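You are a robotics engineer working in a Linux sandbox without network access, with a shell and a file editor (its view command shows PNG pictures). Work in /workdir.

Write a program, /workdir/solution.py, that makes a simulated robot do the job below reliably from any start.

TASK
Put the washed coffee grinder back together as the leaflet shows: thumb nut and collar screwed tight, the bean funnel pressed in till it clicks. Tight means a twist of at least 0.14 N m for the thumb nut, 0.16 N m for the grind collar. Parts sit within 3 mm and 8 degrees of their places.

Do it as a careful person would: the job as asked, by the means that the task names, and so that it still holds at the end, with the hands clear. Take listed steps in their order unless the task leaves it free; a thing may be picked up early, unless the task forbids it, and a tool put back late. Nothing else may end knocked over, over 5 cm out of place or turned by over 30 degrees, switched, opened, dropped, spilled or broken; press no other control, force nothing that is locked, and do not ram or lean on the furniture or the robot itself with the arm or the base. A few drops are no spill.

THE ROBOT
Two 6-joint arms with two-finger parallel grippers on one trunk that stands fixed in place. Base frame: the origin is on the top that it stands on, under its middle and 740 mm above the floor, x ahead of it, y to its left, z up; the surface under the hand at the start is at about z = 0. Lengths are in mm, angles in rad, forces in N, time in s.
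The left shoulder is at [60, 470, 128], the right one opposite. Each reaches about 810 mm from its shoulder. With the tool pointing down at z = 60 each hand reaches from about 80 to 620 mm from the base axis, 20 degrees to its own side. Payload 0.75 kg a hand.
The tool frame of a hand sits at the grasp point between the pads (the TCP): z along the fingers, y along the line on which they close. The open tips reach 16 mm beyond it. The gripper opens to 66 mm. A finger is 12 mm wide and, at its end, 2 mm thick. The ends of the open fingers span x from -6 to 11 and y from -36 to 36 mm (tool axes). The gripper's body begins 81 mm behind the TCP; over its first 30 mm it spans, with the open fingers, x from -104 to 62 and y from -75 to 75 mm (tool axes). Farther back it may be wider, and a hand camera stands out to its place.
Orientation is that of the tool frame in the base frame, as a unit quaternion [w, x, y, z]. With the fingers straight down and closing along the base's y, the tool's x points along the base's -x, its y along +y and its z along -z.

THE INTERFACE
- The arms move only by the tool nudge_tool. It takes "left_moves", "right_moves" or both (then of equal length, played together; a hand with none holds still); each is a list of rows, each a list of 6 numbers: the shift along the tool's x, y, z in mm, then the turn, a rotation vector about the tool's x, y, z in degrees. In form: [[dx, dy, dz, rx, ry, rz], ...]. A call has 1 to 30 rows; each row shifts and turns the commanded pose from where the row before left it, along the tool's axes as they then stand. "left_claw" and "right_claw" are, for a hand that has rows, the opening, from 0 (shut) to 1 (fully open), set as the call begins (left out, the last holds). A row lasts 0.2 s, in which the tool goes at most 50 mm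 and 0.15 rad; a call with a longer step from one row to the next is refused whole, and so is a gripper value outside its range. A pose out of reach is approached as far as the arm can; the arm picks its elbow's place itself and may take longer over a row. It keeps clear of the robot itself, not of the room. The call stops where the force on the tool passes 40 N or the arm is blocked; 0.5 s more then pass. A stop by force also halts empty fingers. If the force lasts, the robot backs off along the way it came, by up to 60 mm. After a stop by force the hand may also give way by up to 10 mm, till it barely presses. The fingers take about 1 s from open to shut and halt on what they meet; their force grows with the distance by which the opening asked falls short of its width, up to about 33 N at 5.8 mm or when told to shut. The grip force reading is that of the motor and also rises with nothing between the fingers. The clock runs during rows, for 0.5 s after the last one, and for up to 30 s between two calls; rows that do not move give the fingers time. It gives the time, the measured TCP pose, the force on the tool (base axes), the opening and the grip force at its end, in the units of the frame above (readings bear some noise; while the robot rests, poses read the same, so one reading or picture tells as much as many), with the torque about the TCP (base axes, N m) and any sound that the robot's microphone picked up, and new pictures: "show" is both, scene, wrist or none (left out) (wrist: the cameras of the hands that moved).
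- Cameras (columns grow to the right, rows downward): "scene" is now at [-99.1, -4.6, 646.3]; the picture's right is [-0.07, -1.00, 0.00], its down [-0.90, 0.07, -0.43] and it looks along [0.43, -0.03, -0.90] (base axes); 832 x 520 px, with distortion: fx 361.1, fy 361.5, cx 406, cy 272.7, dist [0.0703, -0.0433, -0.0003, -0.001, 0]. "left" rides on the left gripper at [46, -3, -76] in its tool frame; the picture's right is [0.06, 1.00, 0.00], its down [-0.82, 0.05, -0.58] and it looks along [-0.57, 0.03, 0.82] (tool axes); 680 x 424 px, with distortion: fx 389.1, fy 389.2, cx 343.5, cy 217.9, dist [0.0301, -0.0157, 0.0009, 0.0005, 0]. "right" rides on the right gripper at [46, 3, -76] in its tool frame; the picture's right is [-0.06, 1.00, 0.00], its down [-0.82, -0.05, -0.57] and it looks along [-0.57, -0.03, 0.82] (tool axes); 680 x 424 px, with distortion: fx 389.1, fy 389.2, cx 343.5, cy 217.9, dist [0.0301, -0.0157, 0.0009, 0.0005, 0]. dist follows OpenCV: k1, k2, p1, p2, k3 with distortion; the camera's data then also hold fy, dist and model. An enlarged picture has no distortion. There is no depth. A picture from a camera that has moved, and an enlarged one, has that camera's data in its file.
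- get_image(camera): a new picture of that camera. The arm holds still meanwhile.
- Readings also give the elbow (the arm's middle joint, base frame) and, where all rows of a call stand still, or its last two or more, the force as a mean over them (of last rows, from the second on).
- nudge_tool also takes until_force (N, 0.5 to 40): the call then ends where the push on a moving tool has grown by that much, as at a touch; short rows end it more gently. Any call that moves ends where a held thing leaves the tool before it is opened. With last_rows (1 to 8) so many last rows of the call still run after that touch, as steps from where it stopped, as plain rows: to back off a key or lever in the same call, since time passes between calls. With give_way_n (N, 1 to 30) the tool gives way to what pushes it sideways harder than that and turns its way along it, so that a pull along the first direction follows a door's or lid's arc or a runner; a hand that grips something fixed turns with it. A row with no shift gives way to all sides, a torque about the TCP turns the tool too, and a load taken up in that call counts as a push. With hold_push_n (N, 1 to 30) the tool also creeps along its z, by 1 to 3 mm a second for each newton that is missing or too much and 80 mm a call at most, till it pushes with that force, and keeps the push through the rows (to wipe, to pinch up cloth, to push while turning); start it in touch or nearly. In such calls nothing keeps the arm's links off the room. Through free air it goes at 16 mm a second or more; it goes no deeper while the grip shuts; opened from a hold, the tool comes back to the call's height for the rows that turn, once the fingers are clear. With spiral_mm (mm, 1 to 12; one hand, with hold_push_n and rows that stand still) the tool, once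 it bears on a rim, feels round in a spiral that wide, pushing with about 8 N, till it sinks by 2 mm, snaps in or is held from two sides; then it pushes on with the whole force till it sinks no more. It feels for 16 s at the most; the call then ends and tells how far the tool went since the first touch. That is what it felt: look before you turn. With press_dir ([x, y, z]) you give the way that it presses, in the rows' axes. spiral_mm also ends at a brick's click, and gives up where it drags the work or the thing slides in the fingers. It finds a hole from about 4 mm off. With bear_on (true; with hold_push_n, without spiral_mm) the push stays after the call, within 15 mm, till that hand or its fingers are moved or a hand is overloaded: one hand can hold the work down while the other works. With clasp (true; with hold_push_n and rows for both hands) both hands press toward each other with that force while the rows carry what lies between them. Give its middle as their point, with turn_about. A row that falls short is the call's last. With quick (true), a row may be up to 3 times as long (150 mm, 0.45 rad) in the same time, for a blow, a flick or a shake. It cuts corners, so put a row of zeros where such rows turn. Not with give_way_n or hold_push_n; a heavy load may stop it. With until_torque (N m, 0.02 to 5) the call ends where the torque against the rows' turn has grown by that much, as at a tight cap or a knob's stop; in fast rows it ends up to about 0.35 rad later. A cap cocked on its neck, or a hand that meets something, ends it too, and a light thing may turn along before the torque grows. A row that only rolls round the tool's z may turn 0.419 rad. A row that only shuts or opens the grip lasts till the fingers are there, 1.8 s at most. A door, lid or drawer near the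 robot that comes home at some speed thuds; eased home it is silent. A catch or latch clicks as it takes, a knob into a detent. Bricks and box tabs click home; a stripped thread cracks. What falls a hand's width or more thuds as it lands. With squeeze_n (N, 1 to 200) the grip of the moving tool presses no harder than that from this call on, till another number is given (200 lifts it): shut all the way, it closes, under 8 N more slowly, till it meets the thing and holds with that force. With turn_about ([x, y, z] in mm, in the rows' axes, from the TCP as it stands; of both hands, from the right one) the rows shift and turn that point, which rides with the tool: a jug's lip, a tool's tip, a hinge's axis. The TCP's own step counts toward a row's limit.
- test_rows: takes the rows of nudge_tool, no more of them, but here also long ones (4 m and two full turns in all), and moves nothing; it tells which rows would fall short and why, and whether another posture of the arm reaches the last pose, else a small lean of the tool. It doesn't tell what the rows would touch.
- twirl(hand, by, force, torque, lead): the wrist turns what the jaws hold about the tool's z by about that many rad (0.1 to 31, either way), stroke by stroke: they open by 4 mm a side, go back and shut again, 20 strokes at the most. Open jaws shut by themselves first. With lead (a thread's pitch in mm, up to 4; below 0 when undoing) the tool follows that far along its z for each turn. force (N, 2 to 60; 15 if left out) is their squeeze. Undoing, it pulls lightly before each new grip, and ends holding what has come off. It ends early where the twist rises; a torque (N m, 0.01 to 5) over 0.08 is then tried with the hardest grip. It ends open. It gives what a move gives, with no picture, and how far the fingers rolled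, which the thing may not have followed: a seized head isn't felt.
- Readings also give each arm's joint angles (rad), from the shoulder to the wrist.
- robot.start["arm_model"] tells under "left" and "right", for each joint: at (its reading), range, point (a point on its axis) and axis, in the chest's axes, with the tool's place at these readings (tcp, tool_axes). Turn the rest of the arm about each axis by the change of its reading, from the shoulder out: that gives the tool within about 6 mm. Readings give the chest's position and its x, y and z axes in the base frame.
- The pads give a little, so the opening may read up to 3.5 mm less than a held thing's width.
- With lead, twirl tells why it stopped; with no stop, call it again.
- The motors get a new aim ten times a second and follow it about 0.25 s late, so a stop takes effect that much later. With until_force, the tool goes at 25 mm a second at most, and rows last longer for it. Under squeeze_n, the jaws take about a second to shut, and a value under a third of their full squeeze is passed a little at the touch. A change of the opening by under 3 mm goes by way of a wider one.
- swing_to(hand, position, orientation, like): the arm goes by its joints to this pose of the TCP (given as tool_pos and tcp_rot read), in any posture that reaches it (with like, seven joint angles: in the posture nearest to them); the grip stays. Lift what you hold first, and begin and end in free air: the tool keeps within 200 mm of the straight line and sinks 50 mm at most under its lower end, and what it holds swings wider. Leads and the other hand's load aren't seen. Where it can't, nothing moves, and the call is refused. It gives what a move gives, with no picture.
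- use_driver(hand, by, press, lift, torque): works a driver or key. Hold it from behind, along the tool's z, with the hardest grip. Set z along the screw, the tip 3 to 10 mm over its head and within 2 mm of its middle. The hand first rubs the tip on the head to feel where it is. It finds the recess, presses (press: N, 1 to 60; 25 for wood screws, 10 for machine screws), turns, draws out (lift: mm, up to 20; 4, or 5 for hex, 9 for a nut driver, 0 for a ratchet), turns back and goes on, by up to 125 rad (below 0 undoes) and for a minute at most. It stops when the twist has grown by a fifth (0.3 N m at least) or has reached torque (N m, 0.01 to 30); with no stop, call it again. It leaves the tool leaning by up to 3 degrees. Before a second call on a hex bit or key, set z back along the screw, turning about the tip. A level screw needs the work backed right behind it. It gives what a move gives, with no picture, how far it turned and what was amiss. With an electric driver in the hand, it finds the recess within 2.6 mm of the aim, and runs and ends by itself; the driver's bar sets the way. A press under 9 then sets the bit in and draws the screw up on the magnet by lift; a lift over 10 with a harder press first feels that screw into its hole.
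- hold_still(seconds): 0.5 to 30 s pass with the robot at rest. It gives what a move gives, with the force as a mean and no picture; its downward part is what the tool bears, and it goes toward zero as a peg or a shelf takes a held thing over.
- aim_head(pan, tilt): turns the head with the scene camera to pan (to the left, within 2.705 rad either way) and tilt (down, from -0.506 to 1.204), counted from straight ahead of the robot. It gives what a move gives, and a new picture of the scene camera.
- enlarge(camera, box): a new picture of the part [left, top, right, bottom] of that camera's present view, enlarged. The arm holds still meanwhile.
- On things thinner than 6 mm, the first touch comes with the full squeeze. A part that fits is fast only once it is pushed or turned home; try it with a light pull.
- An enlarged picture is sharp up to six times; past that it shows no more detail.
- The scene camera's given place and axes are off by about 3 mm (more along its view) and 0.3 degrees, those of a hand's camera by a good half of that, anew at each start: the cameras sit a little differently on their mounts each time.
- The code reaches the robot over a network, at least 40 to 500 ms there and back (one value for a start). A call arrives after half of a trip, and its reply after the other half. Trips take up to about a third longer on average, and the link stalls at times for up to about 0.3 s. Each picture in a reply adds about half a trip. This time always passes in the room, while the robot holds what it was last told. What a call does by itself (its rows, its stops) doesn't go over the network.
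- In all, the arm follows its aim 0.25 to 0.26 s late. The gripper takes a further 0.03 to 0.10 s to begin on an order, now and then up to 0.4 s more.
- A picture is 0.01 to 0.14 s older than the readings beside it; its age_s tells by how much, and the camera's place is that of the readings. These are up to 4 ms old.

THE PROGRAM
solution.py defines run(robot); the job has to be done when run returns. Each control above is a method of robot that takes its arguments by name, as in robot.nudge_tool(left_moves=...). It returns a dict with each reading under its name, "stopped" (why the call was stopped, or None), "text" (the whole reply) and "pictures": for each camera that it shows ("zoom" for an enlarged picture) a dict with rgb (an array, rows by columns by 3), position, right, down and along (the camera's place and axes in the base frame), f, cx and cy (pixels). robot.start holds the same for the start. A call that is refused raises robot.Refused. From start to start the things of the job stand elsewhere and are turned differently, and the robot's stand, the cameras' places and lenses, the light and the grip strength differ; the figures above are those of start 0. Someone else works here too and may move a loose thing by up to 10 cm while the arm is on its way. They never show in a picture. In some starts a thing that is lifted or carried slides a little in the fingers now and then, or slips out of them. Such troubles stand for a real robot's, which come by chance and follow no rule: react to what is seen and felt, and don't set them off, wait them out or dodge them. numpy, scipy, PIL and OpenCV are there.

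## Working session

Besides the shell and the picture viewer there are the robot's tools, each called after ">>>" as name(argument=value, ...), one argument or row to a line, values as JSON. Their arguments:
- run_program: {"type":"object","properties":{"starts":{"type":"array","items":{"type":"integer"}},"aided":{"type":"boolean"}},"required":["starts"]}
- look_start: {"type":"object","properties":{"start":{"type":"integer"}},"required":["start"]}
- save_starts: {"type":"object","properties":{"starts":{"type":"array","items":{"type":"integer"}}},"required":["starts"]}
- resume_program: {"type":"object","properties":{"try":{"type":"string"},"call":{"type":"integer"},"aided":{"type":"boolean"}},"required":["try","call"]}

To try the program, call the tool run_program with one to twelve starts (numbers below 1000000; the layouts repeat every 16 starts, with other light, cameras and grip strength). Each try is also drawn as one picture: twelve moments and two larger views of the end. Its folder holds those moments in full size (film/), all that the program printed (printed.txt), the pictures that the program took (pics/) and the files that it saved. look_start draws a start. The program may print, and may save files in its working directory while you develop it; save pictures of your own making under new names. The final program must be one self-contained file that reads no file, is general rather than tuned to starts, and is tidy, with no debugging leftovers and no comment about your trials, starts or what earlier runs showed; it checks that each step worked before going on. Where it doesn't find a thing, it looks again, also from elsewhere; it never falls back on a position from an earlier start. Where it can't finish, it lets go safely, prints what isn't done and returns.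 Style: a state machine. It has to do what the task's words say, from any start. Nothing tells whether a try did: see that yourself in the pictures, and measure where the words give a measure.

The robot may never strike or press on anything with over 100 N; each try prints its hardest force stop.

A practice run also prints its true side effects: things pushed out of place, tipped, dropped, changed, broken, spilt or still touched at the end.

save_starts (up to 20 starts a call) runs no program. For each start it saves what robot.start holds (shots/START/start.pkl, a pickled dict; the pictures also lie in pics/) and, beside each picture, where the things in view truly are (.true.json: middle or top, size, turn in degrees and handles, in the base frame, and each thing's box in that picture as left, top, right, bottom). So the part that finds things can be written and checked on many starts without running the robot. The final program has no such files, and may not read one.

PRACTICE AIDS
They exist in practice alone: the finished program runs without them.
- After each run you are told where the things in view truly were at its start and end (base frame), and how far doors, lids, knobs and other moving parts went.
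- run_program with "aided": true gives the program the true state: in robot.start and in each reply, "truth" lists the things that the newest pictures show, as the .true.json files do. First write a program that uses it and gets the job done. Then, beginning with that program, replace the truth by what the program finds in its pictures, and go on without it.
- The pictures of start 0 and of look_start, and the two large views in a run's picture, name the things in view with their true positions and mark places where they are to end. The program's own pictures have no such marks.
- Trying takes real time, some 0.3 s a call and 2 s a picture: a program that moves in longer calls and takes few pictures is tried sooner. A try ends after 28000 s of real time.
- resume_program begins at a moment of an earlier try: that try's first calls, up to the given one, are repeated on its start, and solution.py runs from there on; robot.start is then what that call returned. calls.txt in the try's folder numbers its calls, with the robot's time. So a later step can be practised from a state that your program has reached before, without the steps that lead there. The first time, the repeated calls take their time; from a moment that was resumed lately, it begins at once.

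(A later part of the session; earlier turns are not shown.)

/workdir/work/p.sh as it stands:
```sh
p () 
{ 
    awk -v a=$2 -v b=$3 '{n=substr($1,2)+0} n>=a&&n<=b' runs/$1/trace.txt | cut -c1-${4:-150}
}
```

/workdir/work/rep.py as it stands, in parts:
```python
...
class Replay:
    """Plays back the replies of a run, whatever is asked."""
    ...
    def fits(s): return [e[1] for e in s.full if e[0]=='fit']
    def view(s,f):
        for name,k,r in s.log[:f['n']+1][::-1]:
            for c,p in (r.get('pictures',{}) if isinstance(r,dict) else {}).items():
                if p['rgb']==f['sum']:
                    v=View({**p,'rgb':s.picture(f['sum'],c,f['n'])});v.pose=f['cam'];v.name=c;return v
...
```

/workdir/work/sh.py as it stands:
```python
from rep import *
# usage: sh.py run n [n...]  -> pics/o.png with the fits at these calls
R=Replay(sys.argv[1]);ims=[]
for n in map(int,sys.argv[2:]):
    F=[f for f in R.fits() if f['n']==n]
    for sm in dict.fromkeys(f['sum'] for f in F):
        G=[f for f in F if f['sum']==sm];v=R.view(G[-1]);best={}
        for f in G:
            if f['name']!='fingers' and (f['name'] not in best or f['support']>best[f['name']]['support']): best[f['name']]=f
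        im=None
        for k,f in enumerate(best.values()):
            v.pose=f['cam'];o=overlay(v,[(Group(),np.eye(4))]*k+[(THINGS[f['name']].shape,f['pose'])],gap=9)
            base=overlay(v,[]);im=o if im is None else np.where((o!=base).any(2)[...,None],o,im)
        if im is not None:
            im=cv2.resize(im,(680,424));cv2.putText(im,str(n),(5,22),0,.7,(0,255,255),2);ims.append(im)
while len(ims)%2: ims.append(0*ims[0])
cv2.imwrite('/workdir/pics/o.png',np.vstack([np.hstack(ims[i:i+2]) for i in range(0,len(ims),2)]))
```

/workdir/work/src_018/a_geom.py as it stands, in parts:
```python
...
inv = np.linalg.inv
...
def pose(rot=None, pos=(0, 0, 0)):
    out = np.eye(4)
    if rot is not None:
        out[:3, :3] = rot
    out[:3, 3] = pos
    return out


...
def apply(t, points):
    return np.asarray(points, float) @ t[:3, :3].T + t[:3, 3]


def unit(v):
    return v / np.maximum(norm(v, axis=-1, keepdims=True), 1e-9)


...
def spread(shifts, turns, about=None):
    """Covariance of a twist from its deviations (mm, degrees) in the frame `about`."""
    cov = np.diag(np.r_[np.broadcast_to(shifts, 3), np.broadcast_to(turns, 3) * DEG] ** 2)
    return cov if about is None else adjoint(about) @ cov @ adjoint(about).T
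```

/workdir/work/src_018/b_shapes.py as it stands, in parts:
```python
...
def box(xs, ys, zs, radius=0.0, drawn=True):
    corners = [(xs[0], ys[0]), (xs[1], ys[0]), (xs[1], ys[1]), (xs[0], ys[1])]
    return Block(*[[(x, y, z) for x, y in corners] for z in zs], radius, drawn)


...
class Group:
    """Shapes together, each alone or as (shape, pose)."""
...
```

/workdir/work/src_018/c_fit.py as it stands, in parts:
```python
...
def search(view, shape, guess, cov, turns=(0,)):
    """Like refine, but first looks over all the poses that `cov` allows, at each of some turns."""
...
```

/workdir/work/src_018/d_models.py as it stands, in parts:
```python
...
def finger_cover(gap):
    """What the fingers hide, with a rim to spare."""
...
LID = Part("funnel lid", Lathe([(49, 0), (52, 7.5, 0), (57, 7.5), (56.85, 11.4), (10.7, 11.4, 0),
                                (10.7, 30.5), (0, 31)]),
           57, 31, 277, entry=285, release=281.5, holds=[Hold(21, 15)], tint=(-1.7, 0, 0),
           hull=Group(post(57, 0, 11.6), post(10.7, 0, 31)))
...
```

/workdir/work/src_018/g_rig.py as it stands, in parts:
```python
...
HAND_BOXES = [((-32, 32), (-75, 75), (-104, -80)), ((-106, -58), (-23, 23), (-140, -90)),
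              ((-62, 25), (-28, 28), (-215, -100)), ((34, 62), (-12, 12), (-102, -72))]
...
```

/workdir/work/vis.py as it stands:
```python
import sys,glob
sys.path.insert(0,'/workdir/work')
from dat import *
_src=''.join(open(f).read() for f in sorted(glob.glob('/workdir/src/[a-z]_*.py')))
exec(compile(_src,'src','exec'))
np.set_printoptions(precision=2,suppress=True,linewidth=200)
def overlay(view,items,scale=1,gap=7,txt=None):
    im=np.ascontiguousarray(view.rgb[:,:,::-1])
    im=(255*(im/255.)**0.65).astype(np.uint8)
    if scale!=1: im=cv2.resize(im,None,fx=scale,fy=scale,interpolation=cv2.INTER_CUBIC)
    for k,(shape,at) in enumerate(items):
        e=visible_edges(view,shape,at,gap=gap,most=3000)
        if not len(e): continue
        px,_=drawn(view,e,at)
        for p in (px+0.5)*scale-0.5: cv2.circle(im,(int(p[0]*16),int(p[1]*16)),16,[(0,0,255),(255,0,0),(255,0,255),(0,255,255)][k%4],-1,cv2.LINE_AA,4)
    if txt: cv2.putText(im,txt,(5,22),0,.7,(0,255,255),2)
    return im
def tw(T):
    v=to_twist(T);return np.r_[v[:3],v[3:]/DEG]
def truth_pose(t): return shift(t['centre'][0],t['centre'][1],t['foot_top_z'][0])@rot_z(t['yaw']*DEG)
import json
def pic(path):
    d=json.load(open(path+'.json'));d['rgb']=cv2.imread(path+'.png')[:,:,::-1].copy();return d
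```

```bash
cd /workdir && source work/p.sh; echo ---49; p 018_start49 530 600 170 | grep -v "wide" | grep -v "n0 s0" | grep -v -E "#(55[89]|56[0-6]) .*fit" | head -110
```

```text
---49
#530 1030s    fit funnel lid  0.74 n128 s0 [ 0.  0. -0.  0.  0. -0.]
#531 1030s    fit grinder body  0.90 n48 s0 [ 0.  0. -0. -0.  0.  0.]
#531 1030s    fit finger guard  0.57 n224 s0 [ 0.5 -0.5 -0.7  0.  -0.  -0. ]
#531 1030s    fit bean funnel  0.63 n437 s0 [-0.  0.  0. -0.  0.  0.]
#531 1030s    fit funnel lid  0.60 n186 s4 [ 1.8 -2.8 -0.7 -0.  -0.5  0.3]
#533 1036s    fit grinder body  0.78 n48 s0 [ 1.3  0.1 -0.2  0.  -0.1  0. ]
#533 1036s    fit finger guard  0.49 n92 s0 [ 0.2  0.3 -0.2  0.   0.   0.1]
#533 1036s    fit bean funnel  0.53 n185 s0 [ 0.3 -0.  -0.2 -0.   0.1  0.1]
#533 1036s    fit funnel lid  0.48 n47 s0 [-0.1 -0.1 -0.1 -0.   0.  -0. ]
#534 1041s    sighted [ -1.8   5.7 304.5] doubt 1.08
#534 1041s    TRUTH funnel lid [1.9 7. ] [301.0, 333.0] yaw -95.0 tilt 0 | body [325.0, 40.0, 99.0] -90.0 0
#538 1046s    fit funnel lid  0.72 n128 s0 [-0.   0.  -0.  -0.1  0.1  0. ]
#539 1046s    fit grinder body  0.91 n57 s0 [ 0.  0. -0. -0.  0.  0.]
#539 1046s    fit finger guard  0.52 n204 s0 [ 0.  -0.  -0.   0.  -0.1 -0. ]
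#539 1046s    fit bean funnel  0.63 n409 s0 [-0. -0.  0. -0.  0. -0.]
#539 1046s    fit funnel lid  0.68 n166 s0 [ 0.  -0.1 -0.4  0.2 -0.1  0. ]
#541 1052s    fit grinder body  0.88 n39 s0 [-0.4 -0.1 -0.2  0.   0.  -0.1]
#541 1052s    fit finger guard  0.48 n91 s0 [ 0.1  0.3 -0.1 -0.   0.   0. ]
#541 1052s    fit bean funnel  0.55 n194 s0 [ 0.1 -0.  -0.1 -0.   0.   0. ]
#541 1052s    fit funnel lid  0.53 n52 s0 [-0.1 -0.1 -0.1 -0.   0.  -0. ]
#542 1056s    sighted [ -0.2  -2.  296.1] doubt 0.77
#542 1056s    TRUTH funnel lid [ 3.9 -1. ] [292.0, 326.0] yaw -95.0 tilt 1 | body [325.0, 40.0, 99.0] -90.0 0
#547 1064s    !! {'heard': 'pop'}
#550 1068s    aligned [ -0.4   1.2 287.9]
#550 1068s -- insert
#551 1071s    push 2 [  0.1   1.  286.1] F [6.5, 12.4, 8.0] M [-0.1, 0.07, 0.01] gap 20.5
#551 1071s -- click_in
#552 1073s    !! {'heard': 'snap'}
#552 1073s    push 2 [ -0.3   0.4 286. ] F [0.7, 0.3, 5.3] M [-0.21, -0.15, -0.1] gap 20.5
#552 1073s -- let_go
#553 1075s    push 2 [ -0.1   0.7 289.3] F [3.7, 5.5, -0.4] M [-0.22, 0.04, -0.04] gap 20.5
#554 1076s    gap 31 -> 31.5 0.1
#555 1079s -- check
#557 1080s    fit grinder body  0.74 n85 s0 [ 0.  0. -0. -0.  0.  0.]
#557 1080s    fit funnel lid  0.46 n219 s9 [ 0.4  0.3  2.  -0.9  1.8 -0. ]
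#557 1080s TROUBLE check the funnel lid does not sit right
#557 1080s    TRUTH funnel lid [2.9 1. ] [276.0, 320.0] yaw -94.0 tilt 5 | body [325.0, 40.0, 99.0] -90.0 0
#557 1080s -- recover
#557 1080s -- choose
#557 1080s -- survey
#565 1087s    missing [] True
#565 1087s -- calibrate
#565 1087s -- seek
#565 1087s -- choose
#565 1087s -- inspect
#566 1097s    gap 66.0 -> 66.0 0.0
#568 1102s    fit grinder body  0.74 n41 s0 [-0.1  0.4 -0.5  0.1  0.  -0.1]
#568 1102s    fit funnel lid  0.31 n166 s5 [ 1.2 -1.1  0.5  0.9  1.2  0.1]
#568 1102s    seated funnel lid [3.6 1.5 4.8] tilt 4.8
#568 1102s    TRUTH funnel lid [2.9 1. ] [276.0, 320.0] yaw -94.0 tilt 5 | body [325.0, 40.0, 99.0] -90.0 0
#568 1102s ===== funnel lid left at [362.5  40.8 281.6] tilt 5 lean 32 skew [0. 0. 0.] rest None
#568 1102s -- approach
#569 1106s    gap 39.0 -> 39.0 0.0
#571 1109s    fit funnel lid  0.86 n124 s0 [ 0.5 -0.2  0.9 -0.2 -0.   0. ]
#571 1109s -- hover
#573 1112s    fit funnel lid  0.81 n142 s0 [-0.8  0.  -0.   0.1  0.1 -0. ]
#573 1112s -- take
#578 1119s    gap 0 -> 20.4 22.4
#580 1122s    fit funnel lid  0.79 n130 s1 [-0.2  0.6  0.2 -0.5 -0.2 -0. ]
#580 1122s -- carry
#581 1122s    fit grinder body  0.87 n534 s0 [-0. -0. -0.  0.  0. -0.]
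#582 1125s -- align
#583 1126s    fit funnel lid  0.78 n130 s0 [-0. -0. -0. -0. -0.  0.]
#584 1126s    fit grinder body  0.89 n49 s0 [ 0.  0. -0. -0.  0.  0.]
#584 1126s    fit finger guard  0.54 n224 s0 [ 0.   0.1  0.1  0.  -0.  -0. ]
#584 1126s    fit bean funnel  0.64 n443 s0 [-0.  0.  0. -0.  0. -0.]
#584 1126s    fit funnel lid  0.80 n184 s2 [0.9 0.2 0.1 0.2 0.4 0. ]
#584 1126s    sighted [  1.1  -0.5 304.7] doubt 0.80
#584 1126s    TRUTH funnel lid [ 0.9 -1. ] [305.0, 337.0] yaw -80.0 tilt 1 | body [325.0, 40.0, 99.0] -90.0 0
#586 1129s    fit funnel lid  0.79 n130 s0 [-0.   0.  -0.  -0.1 -0.1 -0. ]
#587 1129s    fit grinder body  0.88 n61 s0 [ 0.  0. -0. -0.  0.  0.]
#587 1129s    fit finger guard  0.52 n200 s0 [-0.  0.  0.  0. -0. -0.]
#587 1129s    fit bean funnel  0.63 n403 s0 [-0.  0.  0. -0. -0. -0.]
#587 1129s    fit funnel lid  0.79 n173 s0 [ 0.1  0.  -0.2  0.2  0.1  0. ]
#587 1129s    sighted [ -0.2  -1.1 292.7] doubt 0.69
#587 1129s    TRUTH funnel lid [-0.1 -1. ] [293.0, 325.0] yaw -79.0 tilt 0 | body [325.0, 40.0, 99.0] -90.0 0
#592 1138s    aligned [  0.5   0.1 292.4]
#592 1138s -- insert
#593 1140s    push 2 [ -0.1  -0.6 287.3] F [6.5, -11.9, 6.5] M [0.19, 0.08, 0.02] gap 20.4
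#594 1142s    push 2 [  0.2  -0.3 280.5] F [5.1, -8.3, 2.9] M [-0.09, -0.15, 0.01] gap 20.4
#594 1142s -- let_go
#595 1143s    push 2 [ -0.3   0.1 280.4] F [4.8, -7.4, 2.3] M [-0.16, -0.14, 0.01] gap 20.4
#596 1144s    gap 31 -> 31.5 0.0
#597 1147s -- check
#599 1148s    fit grinder body  0.73 n88 s0 [ 0.  0. -0. -0.  0.  0.]
#599 1148s    fit funnel lid  0.83 n215 s0 [-0.1  0.3  0.  -0.1  0.2 -0. ]
#599 1148s    seated funnel lid [-0.   0.2  0. ] tilt 0.2
#599 1148s    TRUTH funnel lid [-1.1  0. ] [278.0, 309.0] yaw -79.0 tilt 0 | body [325.0, 40.0, 99.0] -90.0 0
#599 1148s -- tick_off
#599 1148s -- choose
#599 1148s -- finish
```

```bash
cd /workdir && source work/p.sh; echo ---50; p 018_start50 385 440 170 | grep -v "n0 s0" | grep -v -E "#(40[7-9]|41[0-6]) .*fit" | head -70;  p 018_start50 520 540 170 | grep -v "wide" | grep -v "n0 s0" | grep -v fit; echo ---52;  p 018_start52 495 520 170 | grep -v "wide" | grep -v "n0 s0" 
```

```text
---50
#388 880s    gap 0 -> 2.9 23.1
#390 884s    fit bean funnel  0.50 n509 s1 [-0.7  0.2 -0.8 -0.1  0.9 -0.1]
#390 884s    fit bean funnel wide 0.50 n508 s0 [-0.7  0.2 -0.7 -0.1  0.9  0. ]
#390 884s -- carry
#391 884s    fit grinder body  0.77 n453 s0 [ 0. -0. -0. -0. -0. -0.]
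#391 884s    fit grinder body wide 0.77 n453 s0 [ 0. -0. -0. -0. -0. -0.]
#392 892s -- align
#393 894s    fit bean funnel  0.53 n504 s2 [-0.4  0.1 -0.4  0.   0.3  0. ]
#393 894s    fit bean funnel wide 0.54 n501 s0 [-0.6  0.3 -0.2 -0.1  0.5  0.1]
#393 894s    fit grinder body  0.81 n49 s1 [-0.5 -1.3  0.2 -0.1  0.  -0.3]
#393 894s    fit silicone seal  0.51 n55 s0 [-0.1 -0.2 -0.2 -0.   0.  -0. ]
#393 894s    fit grind collar  0.35 n95 s0 [-0.1 -0.1 -0.1  0.  -0.  -0. ]
#394 894s    fit grinder body  0.83 n299 s0 [ 0.  0.  0. -0.  0.  0.]
#394 894s    fit silicone seal  0.48 n58 s0 [ 0.  -0.2 -0.1  0.  -0.1 -0. ]
#394 894s    fit grind collar  0.56 n171 s1 [-0.1 -0.1 -0.3  0.1 -0.1 -0. ]
#394 894s    fit bean funnel  0.54 n420 s4 [-0.2  0.  -0.9 -0.1 -0.1  0. ]
#394 894s    sighted [ -1.9  -0.8 232.8] doubt 0.53
#394 894s    TRUTH bean funnel [-1.1  0. ] [230.0, 312.0] yaw -169.0 tilt 1 | body [325.0, 90.0, 99.0] -90.0 0
#397 901s    fit bean funnel  0.51 n500 s0 [-0.1 -0.1  0.  -0.   0.1 -0. ]
#397 901s    fit bean funnel wide 0.51 n501 s0 [-0.2  0.   0.2 -0.1  0.2  0. ]
#397 901s    fit grinder body  0.72 n56 s0 [-0.3  0.1 -0.1  0.   0.  -0.1]
#397 901s    fit silicone seal  0.49 n63 s0 [-0.1 -0.1 -0.1 -0.   0.  -0. ]
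#397 901s    fit grind collar  0.22 n109 s0 [-0.1 -0.  -0.1  0.  -0.   0. ]
#397 901s    sighted [ -0.3  -0.8 223.1] doubt 0.56
#397 901s    TRUTH bean funnel [-0.1 -1. ] [223.0, 304.0] yaw -169.0 tilt 0 | body [325.0, 90.0, 99.0] -90.0 0
#398 904s    aligned [  0.4   0.3 218.8]
#398 904s -- insert
#399 905s    push 2 [ -0.4  -0.3 211. ] F [7.2, -12.3, 6.4] M [0.22, 0.09, 0.05] gap 2.9
#400 907s    push 2 [ -0.2  -0.2 205.1] F [6.8, -12.1, 6.8] M [0.29, 0.08, 0.02] gap 2.9
#400 907s -- click_in
#401 909s    push 2 [ -0.2  -0.4 205.2] F [5.8, -11.1, 6.8] M [0.28, 0.08, 0.01] gap 2.9
#402 911s    !! {'heard': 'snap'}
#402 911s    push 2 [  0.3  -0.9 203.8] F [7.1, -10.0, 9.0] M [0.39, 0.25, 0.1] gap 2.9
#402 911s -- let_go
#403 913s    !! {'heard': 'pop'}
#403 913s    push 2 [  1.1  -1.7 206.2] F [3.4, -5.4, 0.0] M [0.22, 0.19, 0.04] gap 2.9
#404 915s    gap 12.6 -> 13.0 0.0
#405 917s -- check
#406 918s    fit grinder body  0.92 n46 s0 [-0.   0.1 -0.   0.   0.   0. ]
#406 918s    fit bean funnel  0.58 n360 s1 [-0.3 -0.3  0.5  0.1 -0.  -0. ]
#406 918s    fit bean funnel wide 0.58 n362 s0 [-0.4 -0.4  0.6 -0.   0.  -0. ]
#406 918s TROUBLE check the bean funnel does not sit right
#406 918s    TRUTH bean funnel [-0.1  0. ] [206.0, 286.0] yaw -169.0 tilt 0 | body [325.0, 90.0, 99.0] -90.0 0
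#406 918s -- recover
#407 921s    gap 13.0 -> 13.0 0.0
#408 924s -- choose
#408 924s -- survey
#416 930s    missing [] True
#416 930s -- calibrate
#416 930s -- seek
#416 930s -- choose
#416 930s -- inspect
#417 944s    gap 66.0 -> 65.9 0.1
#419 950s    fit grinder body  0.69 n103 s1 [ 2.  -0.6 -2.   0.1 -0.1  0. ]
#419 950s    fit bean funnel  0.49 n570 s4 [-1.   0.2  1.9 -0.2 -0.1 -0. ]
#419 950s    fit bean funnel wide 0.52 n570 s0 [-1.5  0.3  2.2 -0.2  0.1 -0. ]
#419 950s    seated bean funnel [-0.2  0.   1. ] tilt 0.2
#419 950s    TRUTH bean funnel [-0.1  0. ] [206.0, 286.0] yaw -169.0 tilt 0 | body [325.0, 90.0, 99.0] -90.0 0
#419 950s ===== bean funnel left at [357.3  91.1 206. ] tilt 0 lean 8 skew [0. 0. 0.] rest None
#419 950s -- approach
#420 954s    gap 20.6 -> 20.3 0.0
#422 957s    fit bean funnel  0.47 n297 s0 [-0.6 -0.3  0.3 -0.   0.1 -0. ]
#422 957s    fit bean funnel wide 0.48 n298 s0 [-0.5 -0.3  0.3  0.   0.1  0. ]
#422 957s -- hover
#424 962s    fit bean funnel  0.60 n394 s1 [-0.   0.9  0.4  0.1 -0.  -0. ]
#424 962s    fit bean funnel wide 0.60 n394 s0 [-0.   0.9  0.4  0.  -0.   0. ]
#424 962s -- take
#430 972s    gap 0 -> 2.2 23.2
#432 975s    fit bean funnel  0.51 n491 s6 [ 1.7 -1.   0.8 -0.1  0.9  0.2]
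#432 975s    fit bean funnel wide 0.52 n491 s1 [ 1.8 -1.1  0.6 -0.2  1.1  0.5]
#521 1178s -- carry
#524 1190s -- align
#526 1191s    sighted [ -1.2  -1.8 303. ] doubt 1.05
#526 1191s    TRUTH funnel lid [ 4.9 -2. ] [304.0, 336.0] yaw 157.0 tilt 0 | body [325.0, 90.0, 99.0] -90.0 0
#530 1197s    sighted [  0.6  -0.1 293.4] doubt 0.88
#530 1197s    TRUTH funnel lid [6.9 0. ] [294.0, 326.0] yaw 157.0 tilt 1 | body [325.0, 90.0, 99.0] -90.0 0
#531 1201s    aligned [  0.    0.3 290.2]
#531 1201s -- insert
#532 1202s    push 2 [ -0.1  -0.3 283.9] F [8.2, -11.2, 7.7] M [0.14, 0.16, -0.03] gap 20.5
#533 1204s    push 2 [ -0.   -0.2 283.7] F [8.7, -9.9, 8.5] M [0.26, 0.19, -0.03] gap 20.5
#533 1204s -- let_go
#534 1206s    push 2 [ -0.9  -1.3 284.4] F [1.4, -2.0, -2.0] M [0.14, 0.04, 0.04] gap 20.5
#535 1208s    gap 31 -> 31.5 0.1
#536 1210s -- check
#538 1211s TROUBLE check the funnel lid does not sit right
#538 1211s    TRUTH funnel lid [ 3.9 -1. ] [277.0, 319.0] yaw 157.0 tilt 5 | body [325.0, 90.0, 99.0] -90.0 0
#538 1211s -- recover
#538 1211s -- choose
#538 1211s -- survey
---52
#495 930s    fit bean funnel  0.61 n520 s0 [ 0.1 -0.1 -0.   0.  -0.1 -0. ]
#495 930s    fit grinder body  0.85 n25 s2 [-1.2 -2.8  0.9 -0.3  0.  -0.2]
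#495 930s    fit silicone seal  0.36 n39 s0 [-0.2  0.  -0.  -0.   0.   0. ]
#495 930s    fit grind collar  0.28 n68 s0 [-0.1 -0.1  0.1  0.  -0.  -0. ]
#496 930s    fit grinder body  0.77 n291 s0 [ 0. -0.  0.  0.  0.  0.]
#496 930s    fit silicone seal  0.73 n45 s0 [ 0. -0.  0. -0.  0. -0.]
#496 930s    fit grind collar  0.65 n149 s0 [-0.  -0.1 -0.1  0.  -0.1 -0. ]
#496 930s    fit bean funnel  0.65 n403 s0 [ 0.1 -0.1  0.1 -0.   0.  -0. ]
#496 930s    sighted [ -0.4   1.2 235.9] doubt 0.60
#496 930s    TRUTH bean funnel [-0.1  1. ] [235.0, 315.0] yaw -13.0 tilt 0 | body [375.0, 40.0, 99.0] -90.0 0
#499 936s    fit bean funnel  0.59 n520 s0 [ 0.  -0.  -0.   0.  -0.1 -0. ]
#499 936s    fit grinder body  0.86 n18 s0 [-0.  -0.2  0.2 -0.  -0.  -0. ]
#499 936s    fit silicone seal  0.41 n61 s0 [-0.4 -0.2  0.  -0.   0.  -0. ]
#499 936s    fit grind collar  0.32 n101 s0 [-0.1 -0.1  0.2 -0.  -0.  -0. ]
#500 936s    fit grinder body  0.75 n311 s0 [ 0. -0.  0.  0.  0.  0.]
#500 936s    fit silicone seal  0.46 n46 s0 [0. 0. 0. 0. 0. 0.]
#500 936s    fit grind collar  0.64 n135 s0 [-0. -0. -0.  0. -0. -0.]
#500 936s    fit bean funnel  0.63 n386 s0 [ 0.1 -0.1  0.5 -0.1 -0.   0. ]
#500 936s    sighted [  0.7   0.8 219.7] doubt 0.62
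#500 936s    TRUTH bean funnel [0.9 1. ] [218.0, 299.0] yaw -13.0 tilt 1 | body [375.0, 40.0, 99.0] -90.0 0
#507 948s    aligned [  0.2   0.3 220.2]
#507 948s -- insert
#508 950s    push 2 [  0.8   0.  213.1] F [10.9, -14.1, 7.3] M [0.25, 0.1, 0.01] gap 2.9
#509 951s    push 2 [  0.1  -0.3 207.1] F [9.8, -13.0, 7.9] M [0.27, 0.15, 0.0] gap 2.9
#510 952s    push 2 [  0.2  -0.4 206.9] F [9.7, -13.1, 7.7] M [0.19, 0.13, -0.01] gap 2.9
#510 952s -- click_in
#511 955s    push 2 [  0.2  -0.8 206.8] F [1.2, -0.9, 5.0] M [0.22, 0.08, 0.05] gap 2.9
#512 958s    !! {'heard': 'snap'}
#512 958s    push 2 [  0.2  -0.5 206.3] F [9.6, -12.3, 9.6] M [0.36, 0.29, -0.1] gap 2.9
#512 958s -- let_go
#513 959s    push 2 [  0.5  -0.8 206.6] F [-2.5, 2.3, -11.3] M [-0.22, -0.05, -0.02] gap 2.9
#514 960s    !! {'heard': 'pop'}
#514 960s    gap 12.6 -> 12.8 0.0
#515 962s -- check
#516 963s    fit grinder body  0.91 n19 s0 [ 0.1 -0.9  0.5 -0.1 -0.  -0. ]
#516 963s    fit silicone seal  0.58 n16 s0 [ 0.  -0.3  0.4 -0.1 -0.  -0. ]
#516 963s    fit grind collar  0.47 n46 s0 [-0.2 -0.6  0.6 -0.1 -0.  -0. ]
#516 963s    fit bean funnel  0.66 n329 s1 [-0.1  0.2  1.5  0.   0.1  0. ]
#516 963s TROUBLE check the bean funnel does not sit right
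#516 963s    TRUTH bean funnel [-0.1  0. ] [206.0, 286.0] yaw -12.0 tilt 0 | body [375.0, 40.0, 99.0] -90.0 0
#516 963s -- recover
#517 965s    gap 12.8 -> 12.8 0.0
#518 968s -- choose
#518 968s -- survey
```

```bash
cd /workdir && for r in runs/018_*; do echo "== $r $(grep '===== bean' $r/trace.txt | tail -1 | cut -d= -f6- | cut -c1-80)"; awk '/-- click_in/{f=1} /-- check/{f=0} f' $r/trace.txt | grep -v -- "-- " | cut -c1-130; done; cd work; python sh.py 018_start49 531 533 539 541 584
```

```text
== runs/018_start48  bean funnel right at [ 398.3 -213.9   -0. ] tilt 0 lean 24 skew [0. 0. 0.] rest
== runs/018_start49  bean funnel left at [ 340.8 -159.3   -0. ] tilt 0 lean 32 skew [0. 0. 0.] rest 
#446 860s    push 2 [  0.1  -0.3 206.3] F [6.5, -11.5, 6.8] M [0.15, 0.16, 0.04] gap 3.2
#447 862s    !! {'heard': 'snap'}
#447 862s    push 2 [  0.3  -0.9 205. ] F [-2.6, 4.7, 4.3] M [0.23, -0.05, 0.06] gap 3.2
#448 865s    push 2 [  0.7  -0.1 205.6] F [0.6, 0.1, -11.1] M [-0.39, 0.07, -0.13] gap 3.2
#449 866s    gap 12.6 -> 12.3 0.1
#552 1073s    !! {'heard': 'snap'}
#552 1073s    push 2 [ -0.3   0.4 286. ] F [0.7, 0.3, 5.3] M [-0.21, -0.15, -0.1] gap 20.5
#553 1075s    push 2 [ -0.1   0.7 289.3] F [3.7, 5.5, -0.4] M [-0.22, 0.04, -0.04] gap 20.5
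#554 1076s    gap 31 -> 31.5 0.1
== runs/018_start50  bean funnel left at [357.3  91.1 206. ] tilt 0 lean 8 skew [0. 0. 0.] rest None
#401 909s    push 2 [ -0.2  -0.4 205.2] F [5.8, -11.1, 6.8] M [0.28, 0.08, 0.01] gap 2.9
#402 911s    !! {'heard': 'snap'}
#402 911s    push 2 [  0.3  -0.9 203.8] F [7.1, -10.0, 9.0] M [0.39, 0.25, 0.1] gap 2.9
#403 913s    !! {'heard': 'pop'}
#403 913s    push 2 [  1.1  -1.7 206.2] F [3.4, -5.4, 0.0] M [0.22, 0.19, 0.04] gap 2.9
#404 915s    gap 12.6 -> 13.0 0.0
== runs/018_start51  bean funnel right at [ 426.7 -130.7   -0. ] tilt 0 lean 24 skew [0. 0. 0.] rest
#424 836s    !! {'heard': 'snap'}
#424 836s    push 2 [  0.2   0.1 204.7] F [0.9, 3.7, 6.9] M [-0.31, 0.31, 0.01] gap 1.7
#425 838s    push 2 [  0.    0.6 204.9] F [4.2, 8.9, -1.5] M [-0.02, -0.03, -0.01] gap 1.7
#426 839s    gap 12.6 -> 12.6 0.1
== runs/018_start52  bean funnel left at [410.9  42.  205.8] tilt 0 lean 24 skew [0. 0. 0.] rest Non
#511 955s    push 2 [  0.2  -0.8 206.8] F [1.2, -0.9, 5.0] M [0.22, 0.08, 0.05] gap 2.9
#512 958s    !! {'heard': 'snap'}
#512 958s    push 2 [  0.2  -0.5 206.3] F [9.6, -12.3, 9.6] M [0.36, 0.29, -0.1] gap 2.9
#513 959s    push 2 [  0.5  -0.8 206.6] F [-2.5, 2.3, -11.3] M [-0.22, -0.05, -0.02] gap 2.9
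#514 960s    !! {'heard': 'pop'}
#514 960s    gap 12.6 -> 12.8 0.0
== runs/018_start53  bean funnel left at [ 360.5 -115.8   -0. ] tilt 0 lean 32 skew [0. 0. 0.] rest 
#373 690s    push 2 [  0.4  -0.4 205.7] F [4.7, -11.1, 6.7] M [0.24, 0.15, 0.03] gap 1.9
#374 692s    !! {'heard': 'snap'}
#374 692s    push 2 [  0.3   0.2 204.7] F [3.8, -10.7, 9.8] M [0.62, 0.41, 0.04] gap 1.9
#375 693s    push 2 [  0.4   0.2 204.8] F [3.0, -7.1, -2.1] M [0.41, 0.3, 0.03] gap 1.9
#376 694s    gap 12.6 -> 12.7 0.0
== runs/018_start54  bean funnel right at [ 338.9 -293.4   -0. ] tilt 0 lean 24 skew [0. 0. 0.] rest
== runs/018_start55  bean funnel right at [ 481.1 -270.8   -0. ] tilt 0 lean 24 skew [0. 0. 0.] rest
#502 1078s    push 2 [ -0.    0.2 205.8] F [3.3, 5.8, 1.6] M [0.22, -0.17, -0.01] gap 1.8
#503 1081s    !! {'heard': 'snap'}
#503 1081s    push 2 [  0.3   1.  204.6] F [4.7, 4.7, 13.5] M [-0.5, 0.24, -0.06] gap 1.8
#504 1084s    push 2 [  0.5   0.6 205.3] F [2.4, 1.6, -8.1] M [0.1, 0.02, 0.04] gap 1.8
#505 1085s    gap 12.6 -> 12.6 0.1
== runs/018_start56  bean funnel right at [ 438.5 -274.1   -0. ] tilt 0 lean 24 skew [0. 0. 0.] rest
#508 1087s    !! {'heard': 'snap'}
#508 1087s    push 2 [  0.3  -0.4 205.5] F [0.0, -1.7, 3.8] M [0.02, 0.23, 0.04] gap 2.8
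#509 1089s    push 2 [  0.2  -0.5 205.7] F [10.5, 13.6, 7.3] M [-0.22, 0.39, 0.11] gap 2.8
#510 1090s    gap 12.6 -> 12.8 0.1
== runs/018_start57  bean funnel left at [150.9 -79.4  -0. ] tilt 0 lean 8 skew [0. 0. 0.] rest None
#408 743s    push 2 [ -0.3  -0.5 205.8] F [8.0, -12.5, 9.2] M [0.25, 0.11, 0.01] gap 1.6
#409 745s    !! {'heard': 'snap'}
#409 745s    push 2 [ -0.5  -0.  204.9] F [6.7, -9.6, 7.3] M [0.15, 0.27, 0.0] gap 1.6
#410 746s    push 2 [  0.3   0.2 205.5] F [0.9, -1.5, -8.5] M [0.13, 0.16, -0.02] gap 1.6
#411 747s    gap 12.6 -> 12.4 0.1
== runs/018_start58  bean funnel right at [ 562.3 -161.7   -0. ] tilt 0 lean 32 skew [0. 0. 0.] rest
#423 824s    push 2 [  0.1   0.4 207.2] F [3.0, 6.8, 6.0] M [-0.32, 0.08, -0.07] gap 2.5
#424 826s    push 2 [ -0.3   0.1 206.8] F [7.7, 13.6, 7.4] M [-0.25, 0.13, -0.04] gap 2.5
#425 830s    !! {'heard': 'snap'}
#425 830s    push 2 [  0.9   0.7 205.7] F [3.8, 7.0, 15.6] M [-0.53, 0.45, 0.01] gap 2.5
#426 832s    push 2 [  0.4   1.3 206.3] F [6.9, 11.3, -0.1] M [-0.53, 0.37, -0.15] gap 2.5
#427 833s    gap 12.6 -> 12.6 0.0
== runs/018_start59  bean funnel right at [ 465.9 -227.5   -0. ] tilt 0 lean 8 skew [0. 0. 0.] rest 
#460 1040s    push 2 [ -0.4  -0.4 205.4] F [9.1, 11.9, 9.0] M [-0.2, 0.14, -0.01] gap 2.4
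#461 1041s    !! {'heard': 'snap'}
#461 1041s    push 2 [ -0.2   0.1 204.5] F [7.9, 11.0, 10.6] M [-0.4, 0.36, 0.06] gap 2.4
#462 1043s    push 2 [ -0.2   0.7 205. ] F [1.3, 1.7, -8.1] M [-0.19, 0.12, -0.04] gap 2.4
#463 1044s    gap 12.6 -> 12.4 0.0
```

View /workdir/pics/o.png

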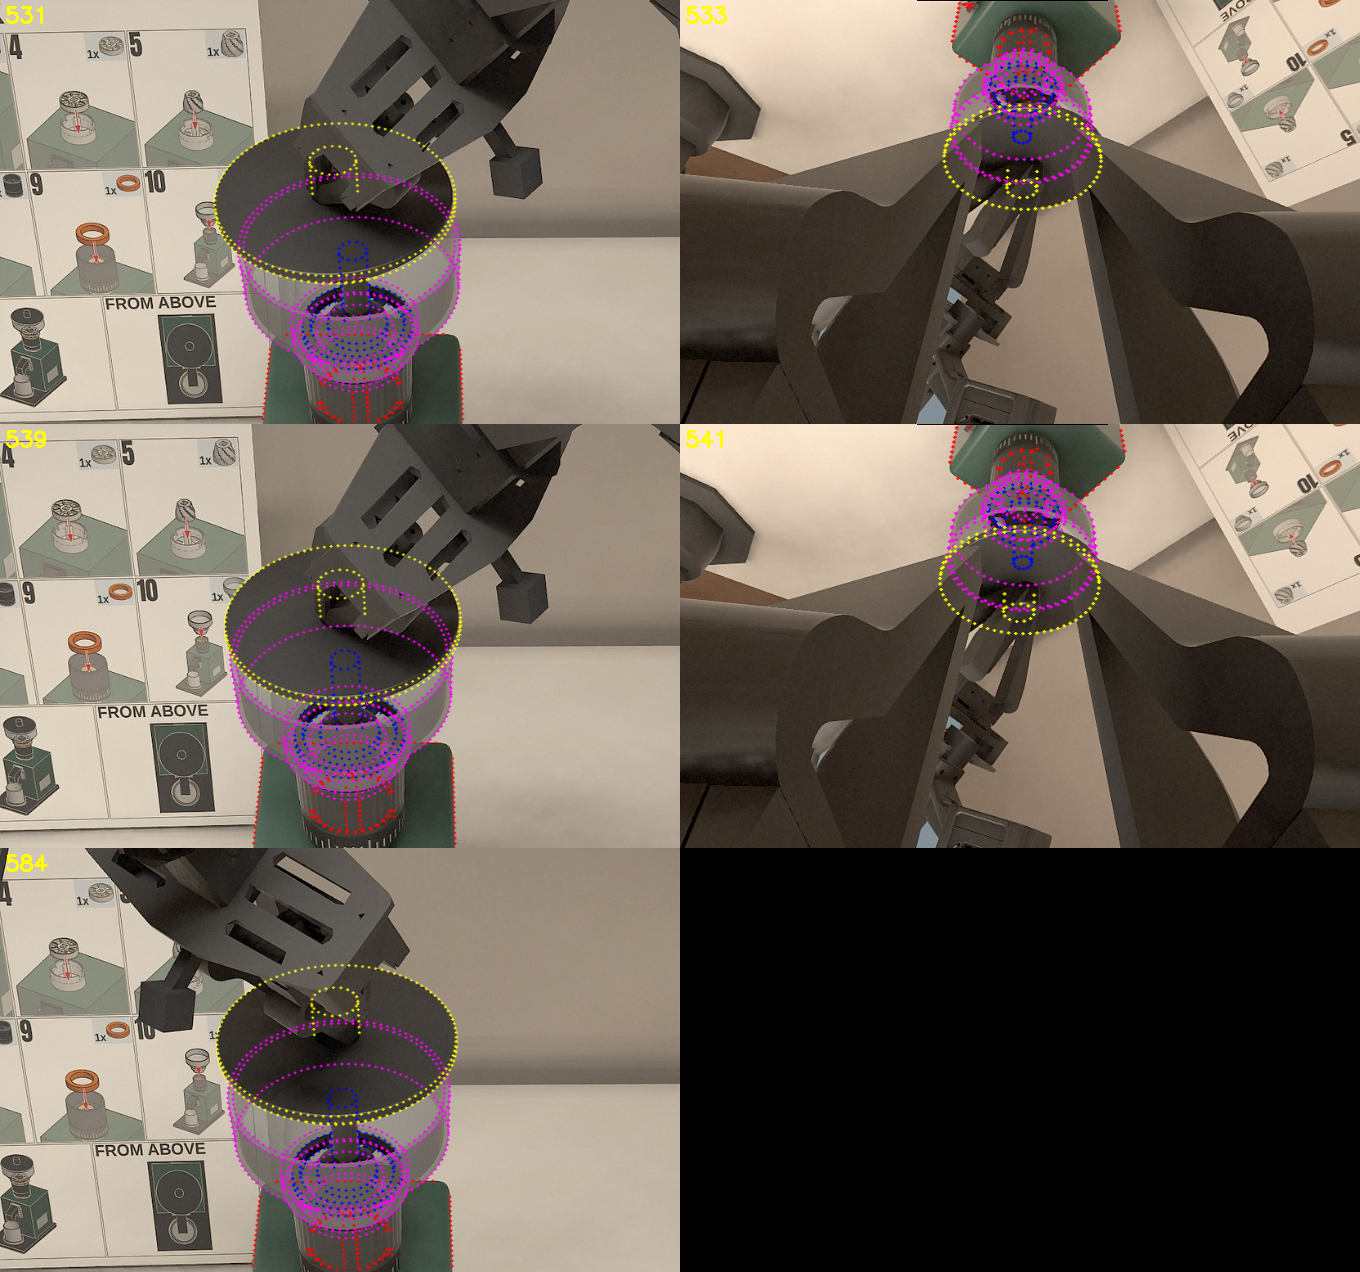

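```bash
cd /workdir/work && cat > t33.py <<'E'
from rep import *
import sys
for run in sorted(glob.glob('/workdir/runs/018_*'))+['/workdir/runs/017_start33']:
    R=Replay(os.path.basename(run))
    for f in R.fits():
        if f['name']!='funnel lid' or 'funnel lid' not in f['held']: continue
        v=R.view(f)
        if v is None or v.name!='zoom': continue
        arms=[Group((Group(finger_cover(g),*[box(*b,drawn=False) for b in HAND_BOXES]),t)) for t,g in f['tools'].values()]
        v.blockers=arms
        B=inv(f['things']['grinder body'])
        # truth from this very call
        r=R.log[f['n']][2];t=[t for t in r.get('truth',[]) if t['name']=='funnel lid'];b=f['truth']['grinder body']
        if not t: continue
        t=t[0];true=np.array(t['centre'])-[b['centre'][0],b['centre'][1],15.5]
        ray=unit(f['guess'][:3,3]-v.pose[:3,3])
        out=[]
        for k in (0,1):
            cov=f['cov']+(spread(4,1.5) if k else 0)
            fit=search(v,LID.shape,f['guess'],cov)
            out+=['%.2f'%fit.support,np.round(apply(B@fit.pose,(0,0,15.5))-(0,0,15.5)-true,1)]
        r=f['guess'][:3,:3].T@ray
        print(run[-11:],f['n'],'prior',np.round(apply(B@f['guess'],(0,0,15.5))-(0,0,15.5)-true,1),'sd ray %.1f'%np.sqrt(r@f['cov'][:3,:3]@r),*out)
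E
python t33.py
```

```text
018_start48 498 prior [-0.7 -1.7  1.6] sd ray 3.5 0.83 [-0.3 -0.1 -0.6] 0.85 [-0.  -0.  -0.8]
018_start48 504 prior [-0.   0.2 -0.4] sd ray 1.0 0.83 [ 0.1  0.2 -0.4] 0.84 [ 0.3  0.2 -0.5]
018_start49 531 prior [-3.4 -4.1  3.5] sd ray 3.1 0.60 [-4.2 -1.   2.8] 0.78 [-0.5  0.1  0.3]
018_start49 539 prior [-3.5 -0.8  2.9] sd ray 1.5 0.68 [-3.4 -0.7  2.5] 0.79 [-1.3 -0.   1.3]
018_start49 584 prior [-0.6 -0.  -0.9] sd ray 1.9 0.80 [ 0.3  0.4 -0.8] 0.80 [ 0.2  0.3 -0.7]
018_start49 587 prior [-0.2 -0.1 -0.6] sd ray 1.1 0.79 [-0.1 -0.1 -0.8] 0.80 [-0.2 -0.1 -0.7]
018_start50 526 prior [-6.3  0.9 -0.1] sd ray 2.1 0.77 [-6.1  0.2 -1.5] 0.79 [-6.5  0.1 -1.2]
018_start50 530 prior [-6.2 -0.3 -0.8] sd ray 1.3 0.76 [-6.2 -0.1 -1.1] 0.79 [-6.5 -0.2 -1. ]
018_start50 564 prior [-0.7  1.2 -0.4] sd ray 2.0 0.79 [ 0.4  1.1 -0.4] 0.80 [ 0.1  1.  -0.2]
018_start50 567 prior [ 0.5  0.2 -1.2] sd ray 1.2 0.77 [ 0.6  0.6 -1.3] 0.78 [ 0.4  0.6 -1.2]
018_start51 503 prior [-1.2  0.6 -0.7] sd ray 2.1 0.83 [ 0.6  0.6 -0.8] 0.85 [ 0.4  0.5 -0.7]
018_start51 507 prior [ 0.5 -0.4 -1.1] sd ray 1.1 0.84 [ 0.7 -0.2 -0.8] 0.85 [ 0.4 -0.2 -0.6]
018_start52 641 prior [-2.2 -0.9  1.1] sd ray 2.2 0.73 [-0.7  0.   0.2] 0.79 [ 0.8  0.1 -1. ]
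018_start52 644 prior [-0.9  0.3  0.6] sd ray 1.6 0.79 [-0.3  0.5  0.2] 0.81 [ 0.9  0.5 -0.7]
018_start53 440 prior [ 0.8 -0.3 -3.3] sd ray 3.3 0.80 [ 1.7 -0.1 -2.1] 0.82 [ 0.5 -0.2 -0.9]
018_start53 447 prior [ 0.1 -0.  -0.2] sd ray 0.9 0.85 [ 0.2  0.  -0.1] 0.85 [ 0.1  0.  -0. ]
018_start54 541 prior [-2.  -1.   2.4] sd ray 3.0 0.79 [-0.8 -0.5 -0.2] 0.81 [ 0.  -0.5 -0.7]
018_start54 544 prior [ 0.2 -0.9  0.3] sd ray 1.6 0.80 [ 0.4 -0.9 -0.1] 0.80 [ 1.  -0.9 -0.6]
018_start55 548 prior [-1.2 -1.2  1.8] sd ray 3.2 0.80 [-0.3 -0.  -0.7] 0.81 [ 0.1  0.  -1. ]
018_start55 552 prior [ 0.3 -0.2 -0.1] sd ray 1.6 0.79 [ 0.5 -0.3 -0.5] 0.80 [ 0.7 -0.3 -0.6]
018_start56 561 prior [-0.6 -0.4 -1.1] sd ray 3.0 0.77 [ 0.9 -0.4 -1. ] 0.78 [ 1.1 -0.3 -1.1]
018_start56 565 prior [ 0.6 -0.4 -1.7] sd ray 1.4 0.80 [ 0.9 -0.4 -1.3] 0.80 [ 1.  -0.4 -1.3]
018_start57 498 prior [ 0.4  0.6 -0.1] sd ray 2.4 0.80 [ 0.8  0.3 -1.2] 0.80 [ 1.   0.3 -1.4]
018_start57 502 prior [ 0.5 -0.1 -2. ] sd ray 1.3 0.79 [ 0.9  0.  -1.9] 0.80 [ 1.1  0.1 -2. ]
018_start58 475 prior [ 0.4 -1.  -0.5] sd ray 3.3 0.81 [ 0.8 -0.1 -1.2] 0.82 [ 0.5 -0.1 -0.9]
018_start58 481 prior [ 0.  -0.3 -1. ] sd ray 0.9 0.84 [ 0.2 -0.3 -1. ] 0.83 [ 0.2 -0.3 -0.9]
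018_start59 509 prior [-1.   0.9 -0.7] sd ray 2.5 0.85 [ 0.4 -0.2 -0.6] 0.86 [ 0.3 -0.2 -0.5]
018_start59 514 prior [ 0.5 -0.9 -0.8] sd ray 1.3 0.86 [ 0.4 -0.7 -1. ] 0.86 [ 0.4 -0.7 -1. ]
017_start33 560 prior [-3.4 -5.   3.4] sd ray 3.1 0.46 [-4.8 -2.   3.7] 0.73 [-0.1 -0.1  0.5]
017_start33 564 prior [-4.6 -1.5  3.7] sd ray 2.2 0.52 [-4.6 -1.3  3.3] 0.73 [-1.2 -0.1  1.3]
017_start33 576 prior [-5.5 -1.6  2.7] sd ray 2.2 0.48 [-5.3 -1.4  3. ] 0.77 [-0.9  0.2  0.2]
017_start33 579 prior [-4.7 -1.2  4.1] sd ray 1.9 0.55 [-4.7 -1.   3.8] 0.74 [-1.1  0.1  1.6]
017_start33 587 prior [-5.5 -2.1  3.4] sd ray 1.9 0.49 [-5.4 -1.8  3.3] 0.80 [-0.7 -0.2  0.1]
017_start33 590 prior [-4.7 -1.4  2.9] sd ray 1.8 0.55 [-4.6 -1.4  2.7] 0.76 [-0.7 -0.3  0.2]
017_start33 606 prior [-5.3 -1.3  2.7] sd ray 2.0 0.50 [-5.2 -0.9  3. ] 0.79 [-0.3  0.6 -0.3]
017_start33 609 prior [-4.3 -0.7  3.1] sd ray 1.8 0.56 [-4.1 -0.9  2.7] 0.73 [-0.1  0.2  0.1]
017_start33 648 prior [-0.3  1.1 -0.6] sd ray 3.6 0.81 [ 1.1  1.  -0.9] 0.81 [ 1.   0.9 -0.9]
017_start33 653 prior [ 0.8  0.9 -0.9] sd ray 1.6 0.77 [ 1.1  0.8 -0.8] 0.78 [ 1.1  0.8 -0.8]
```

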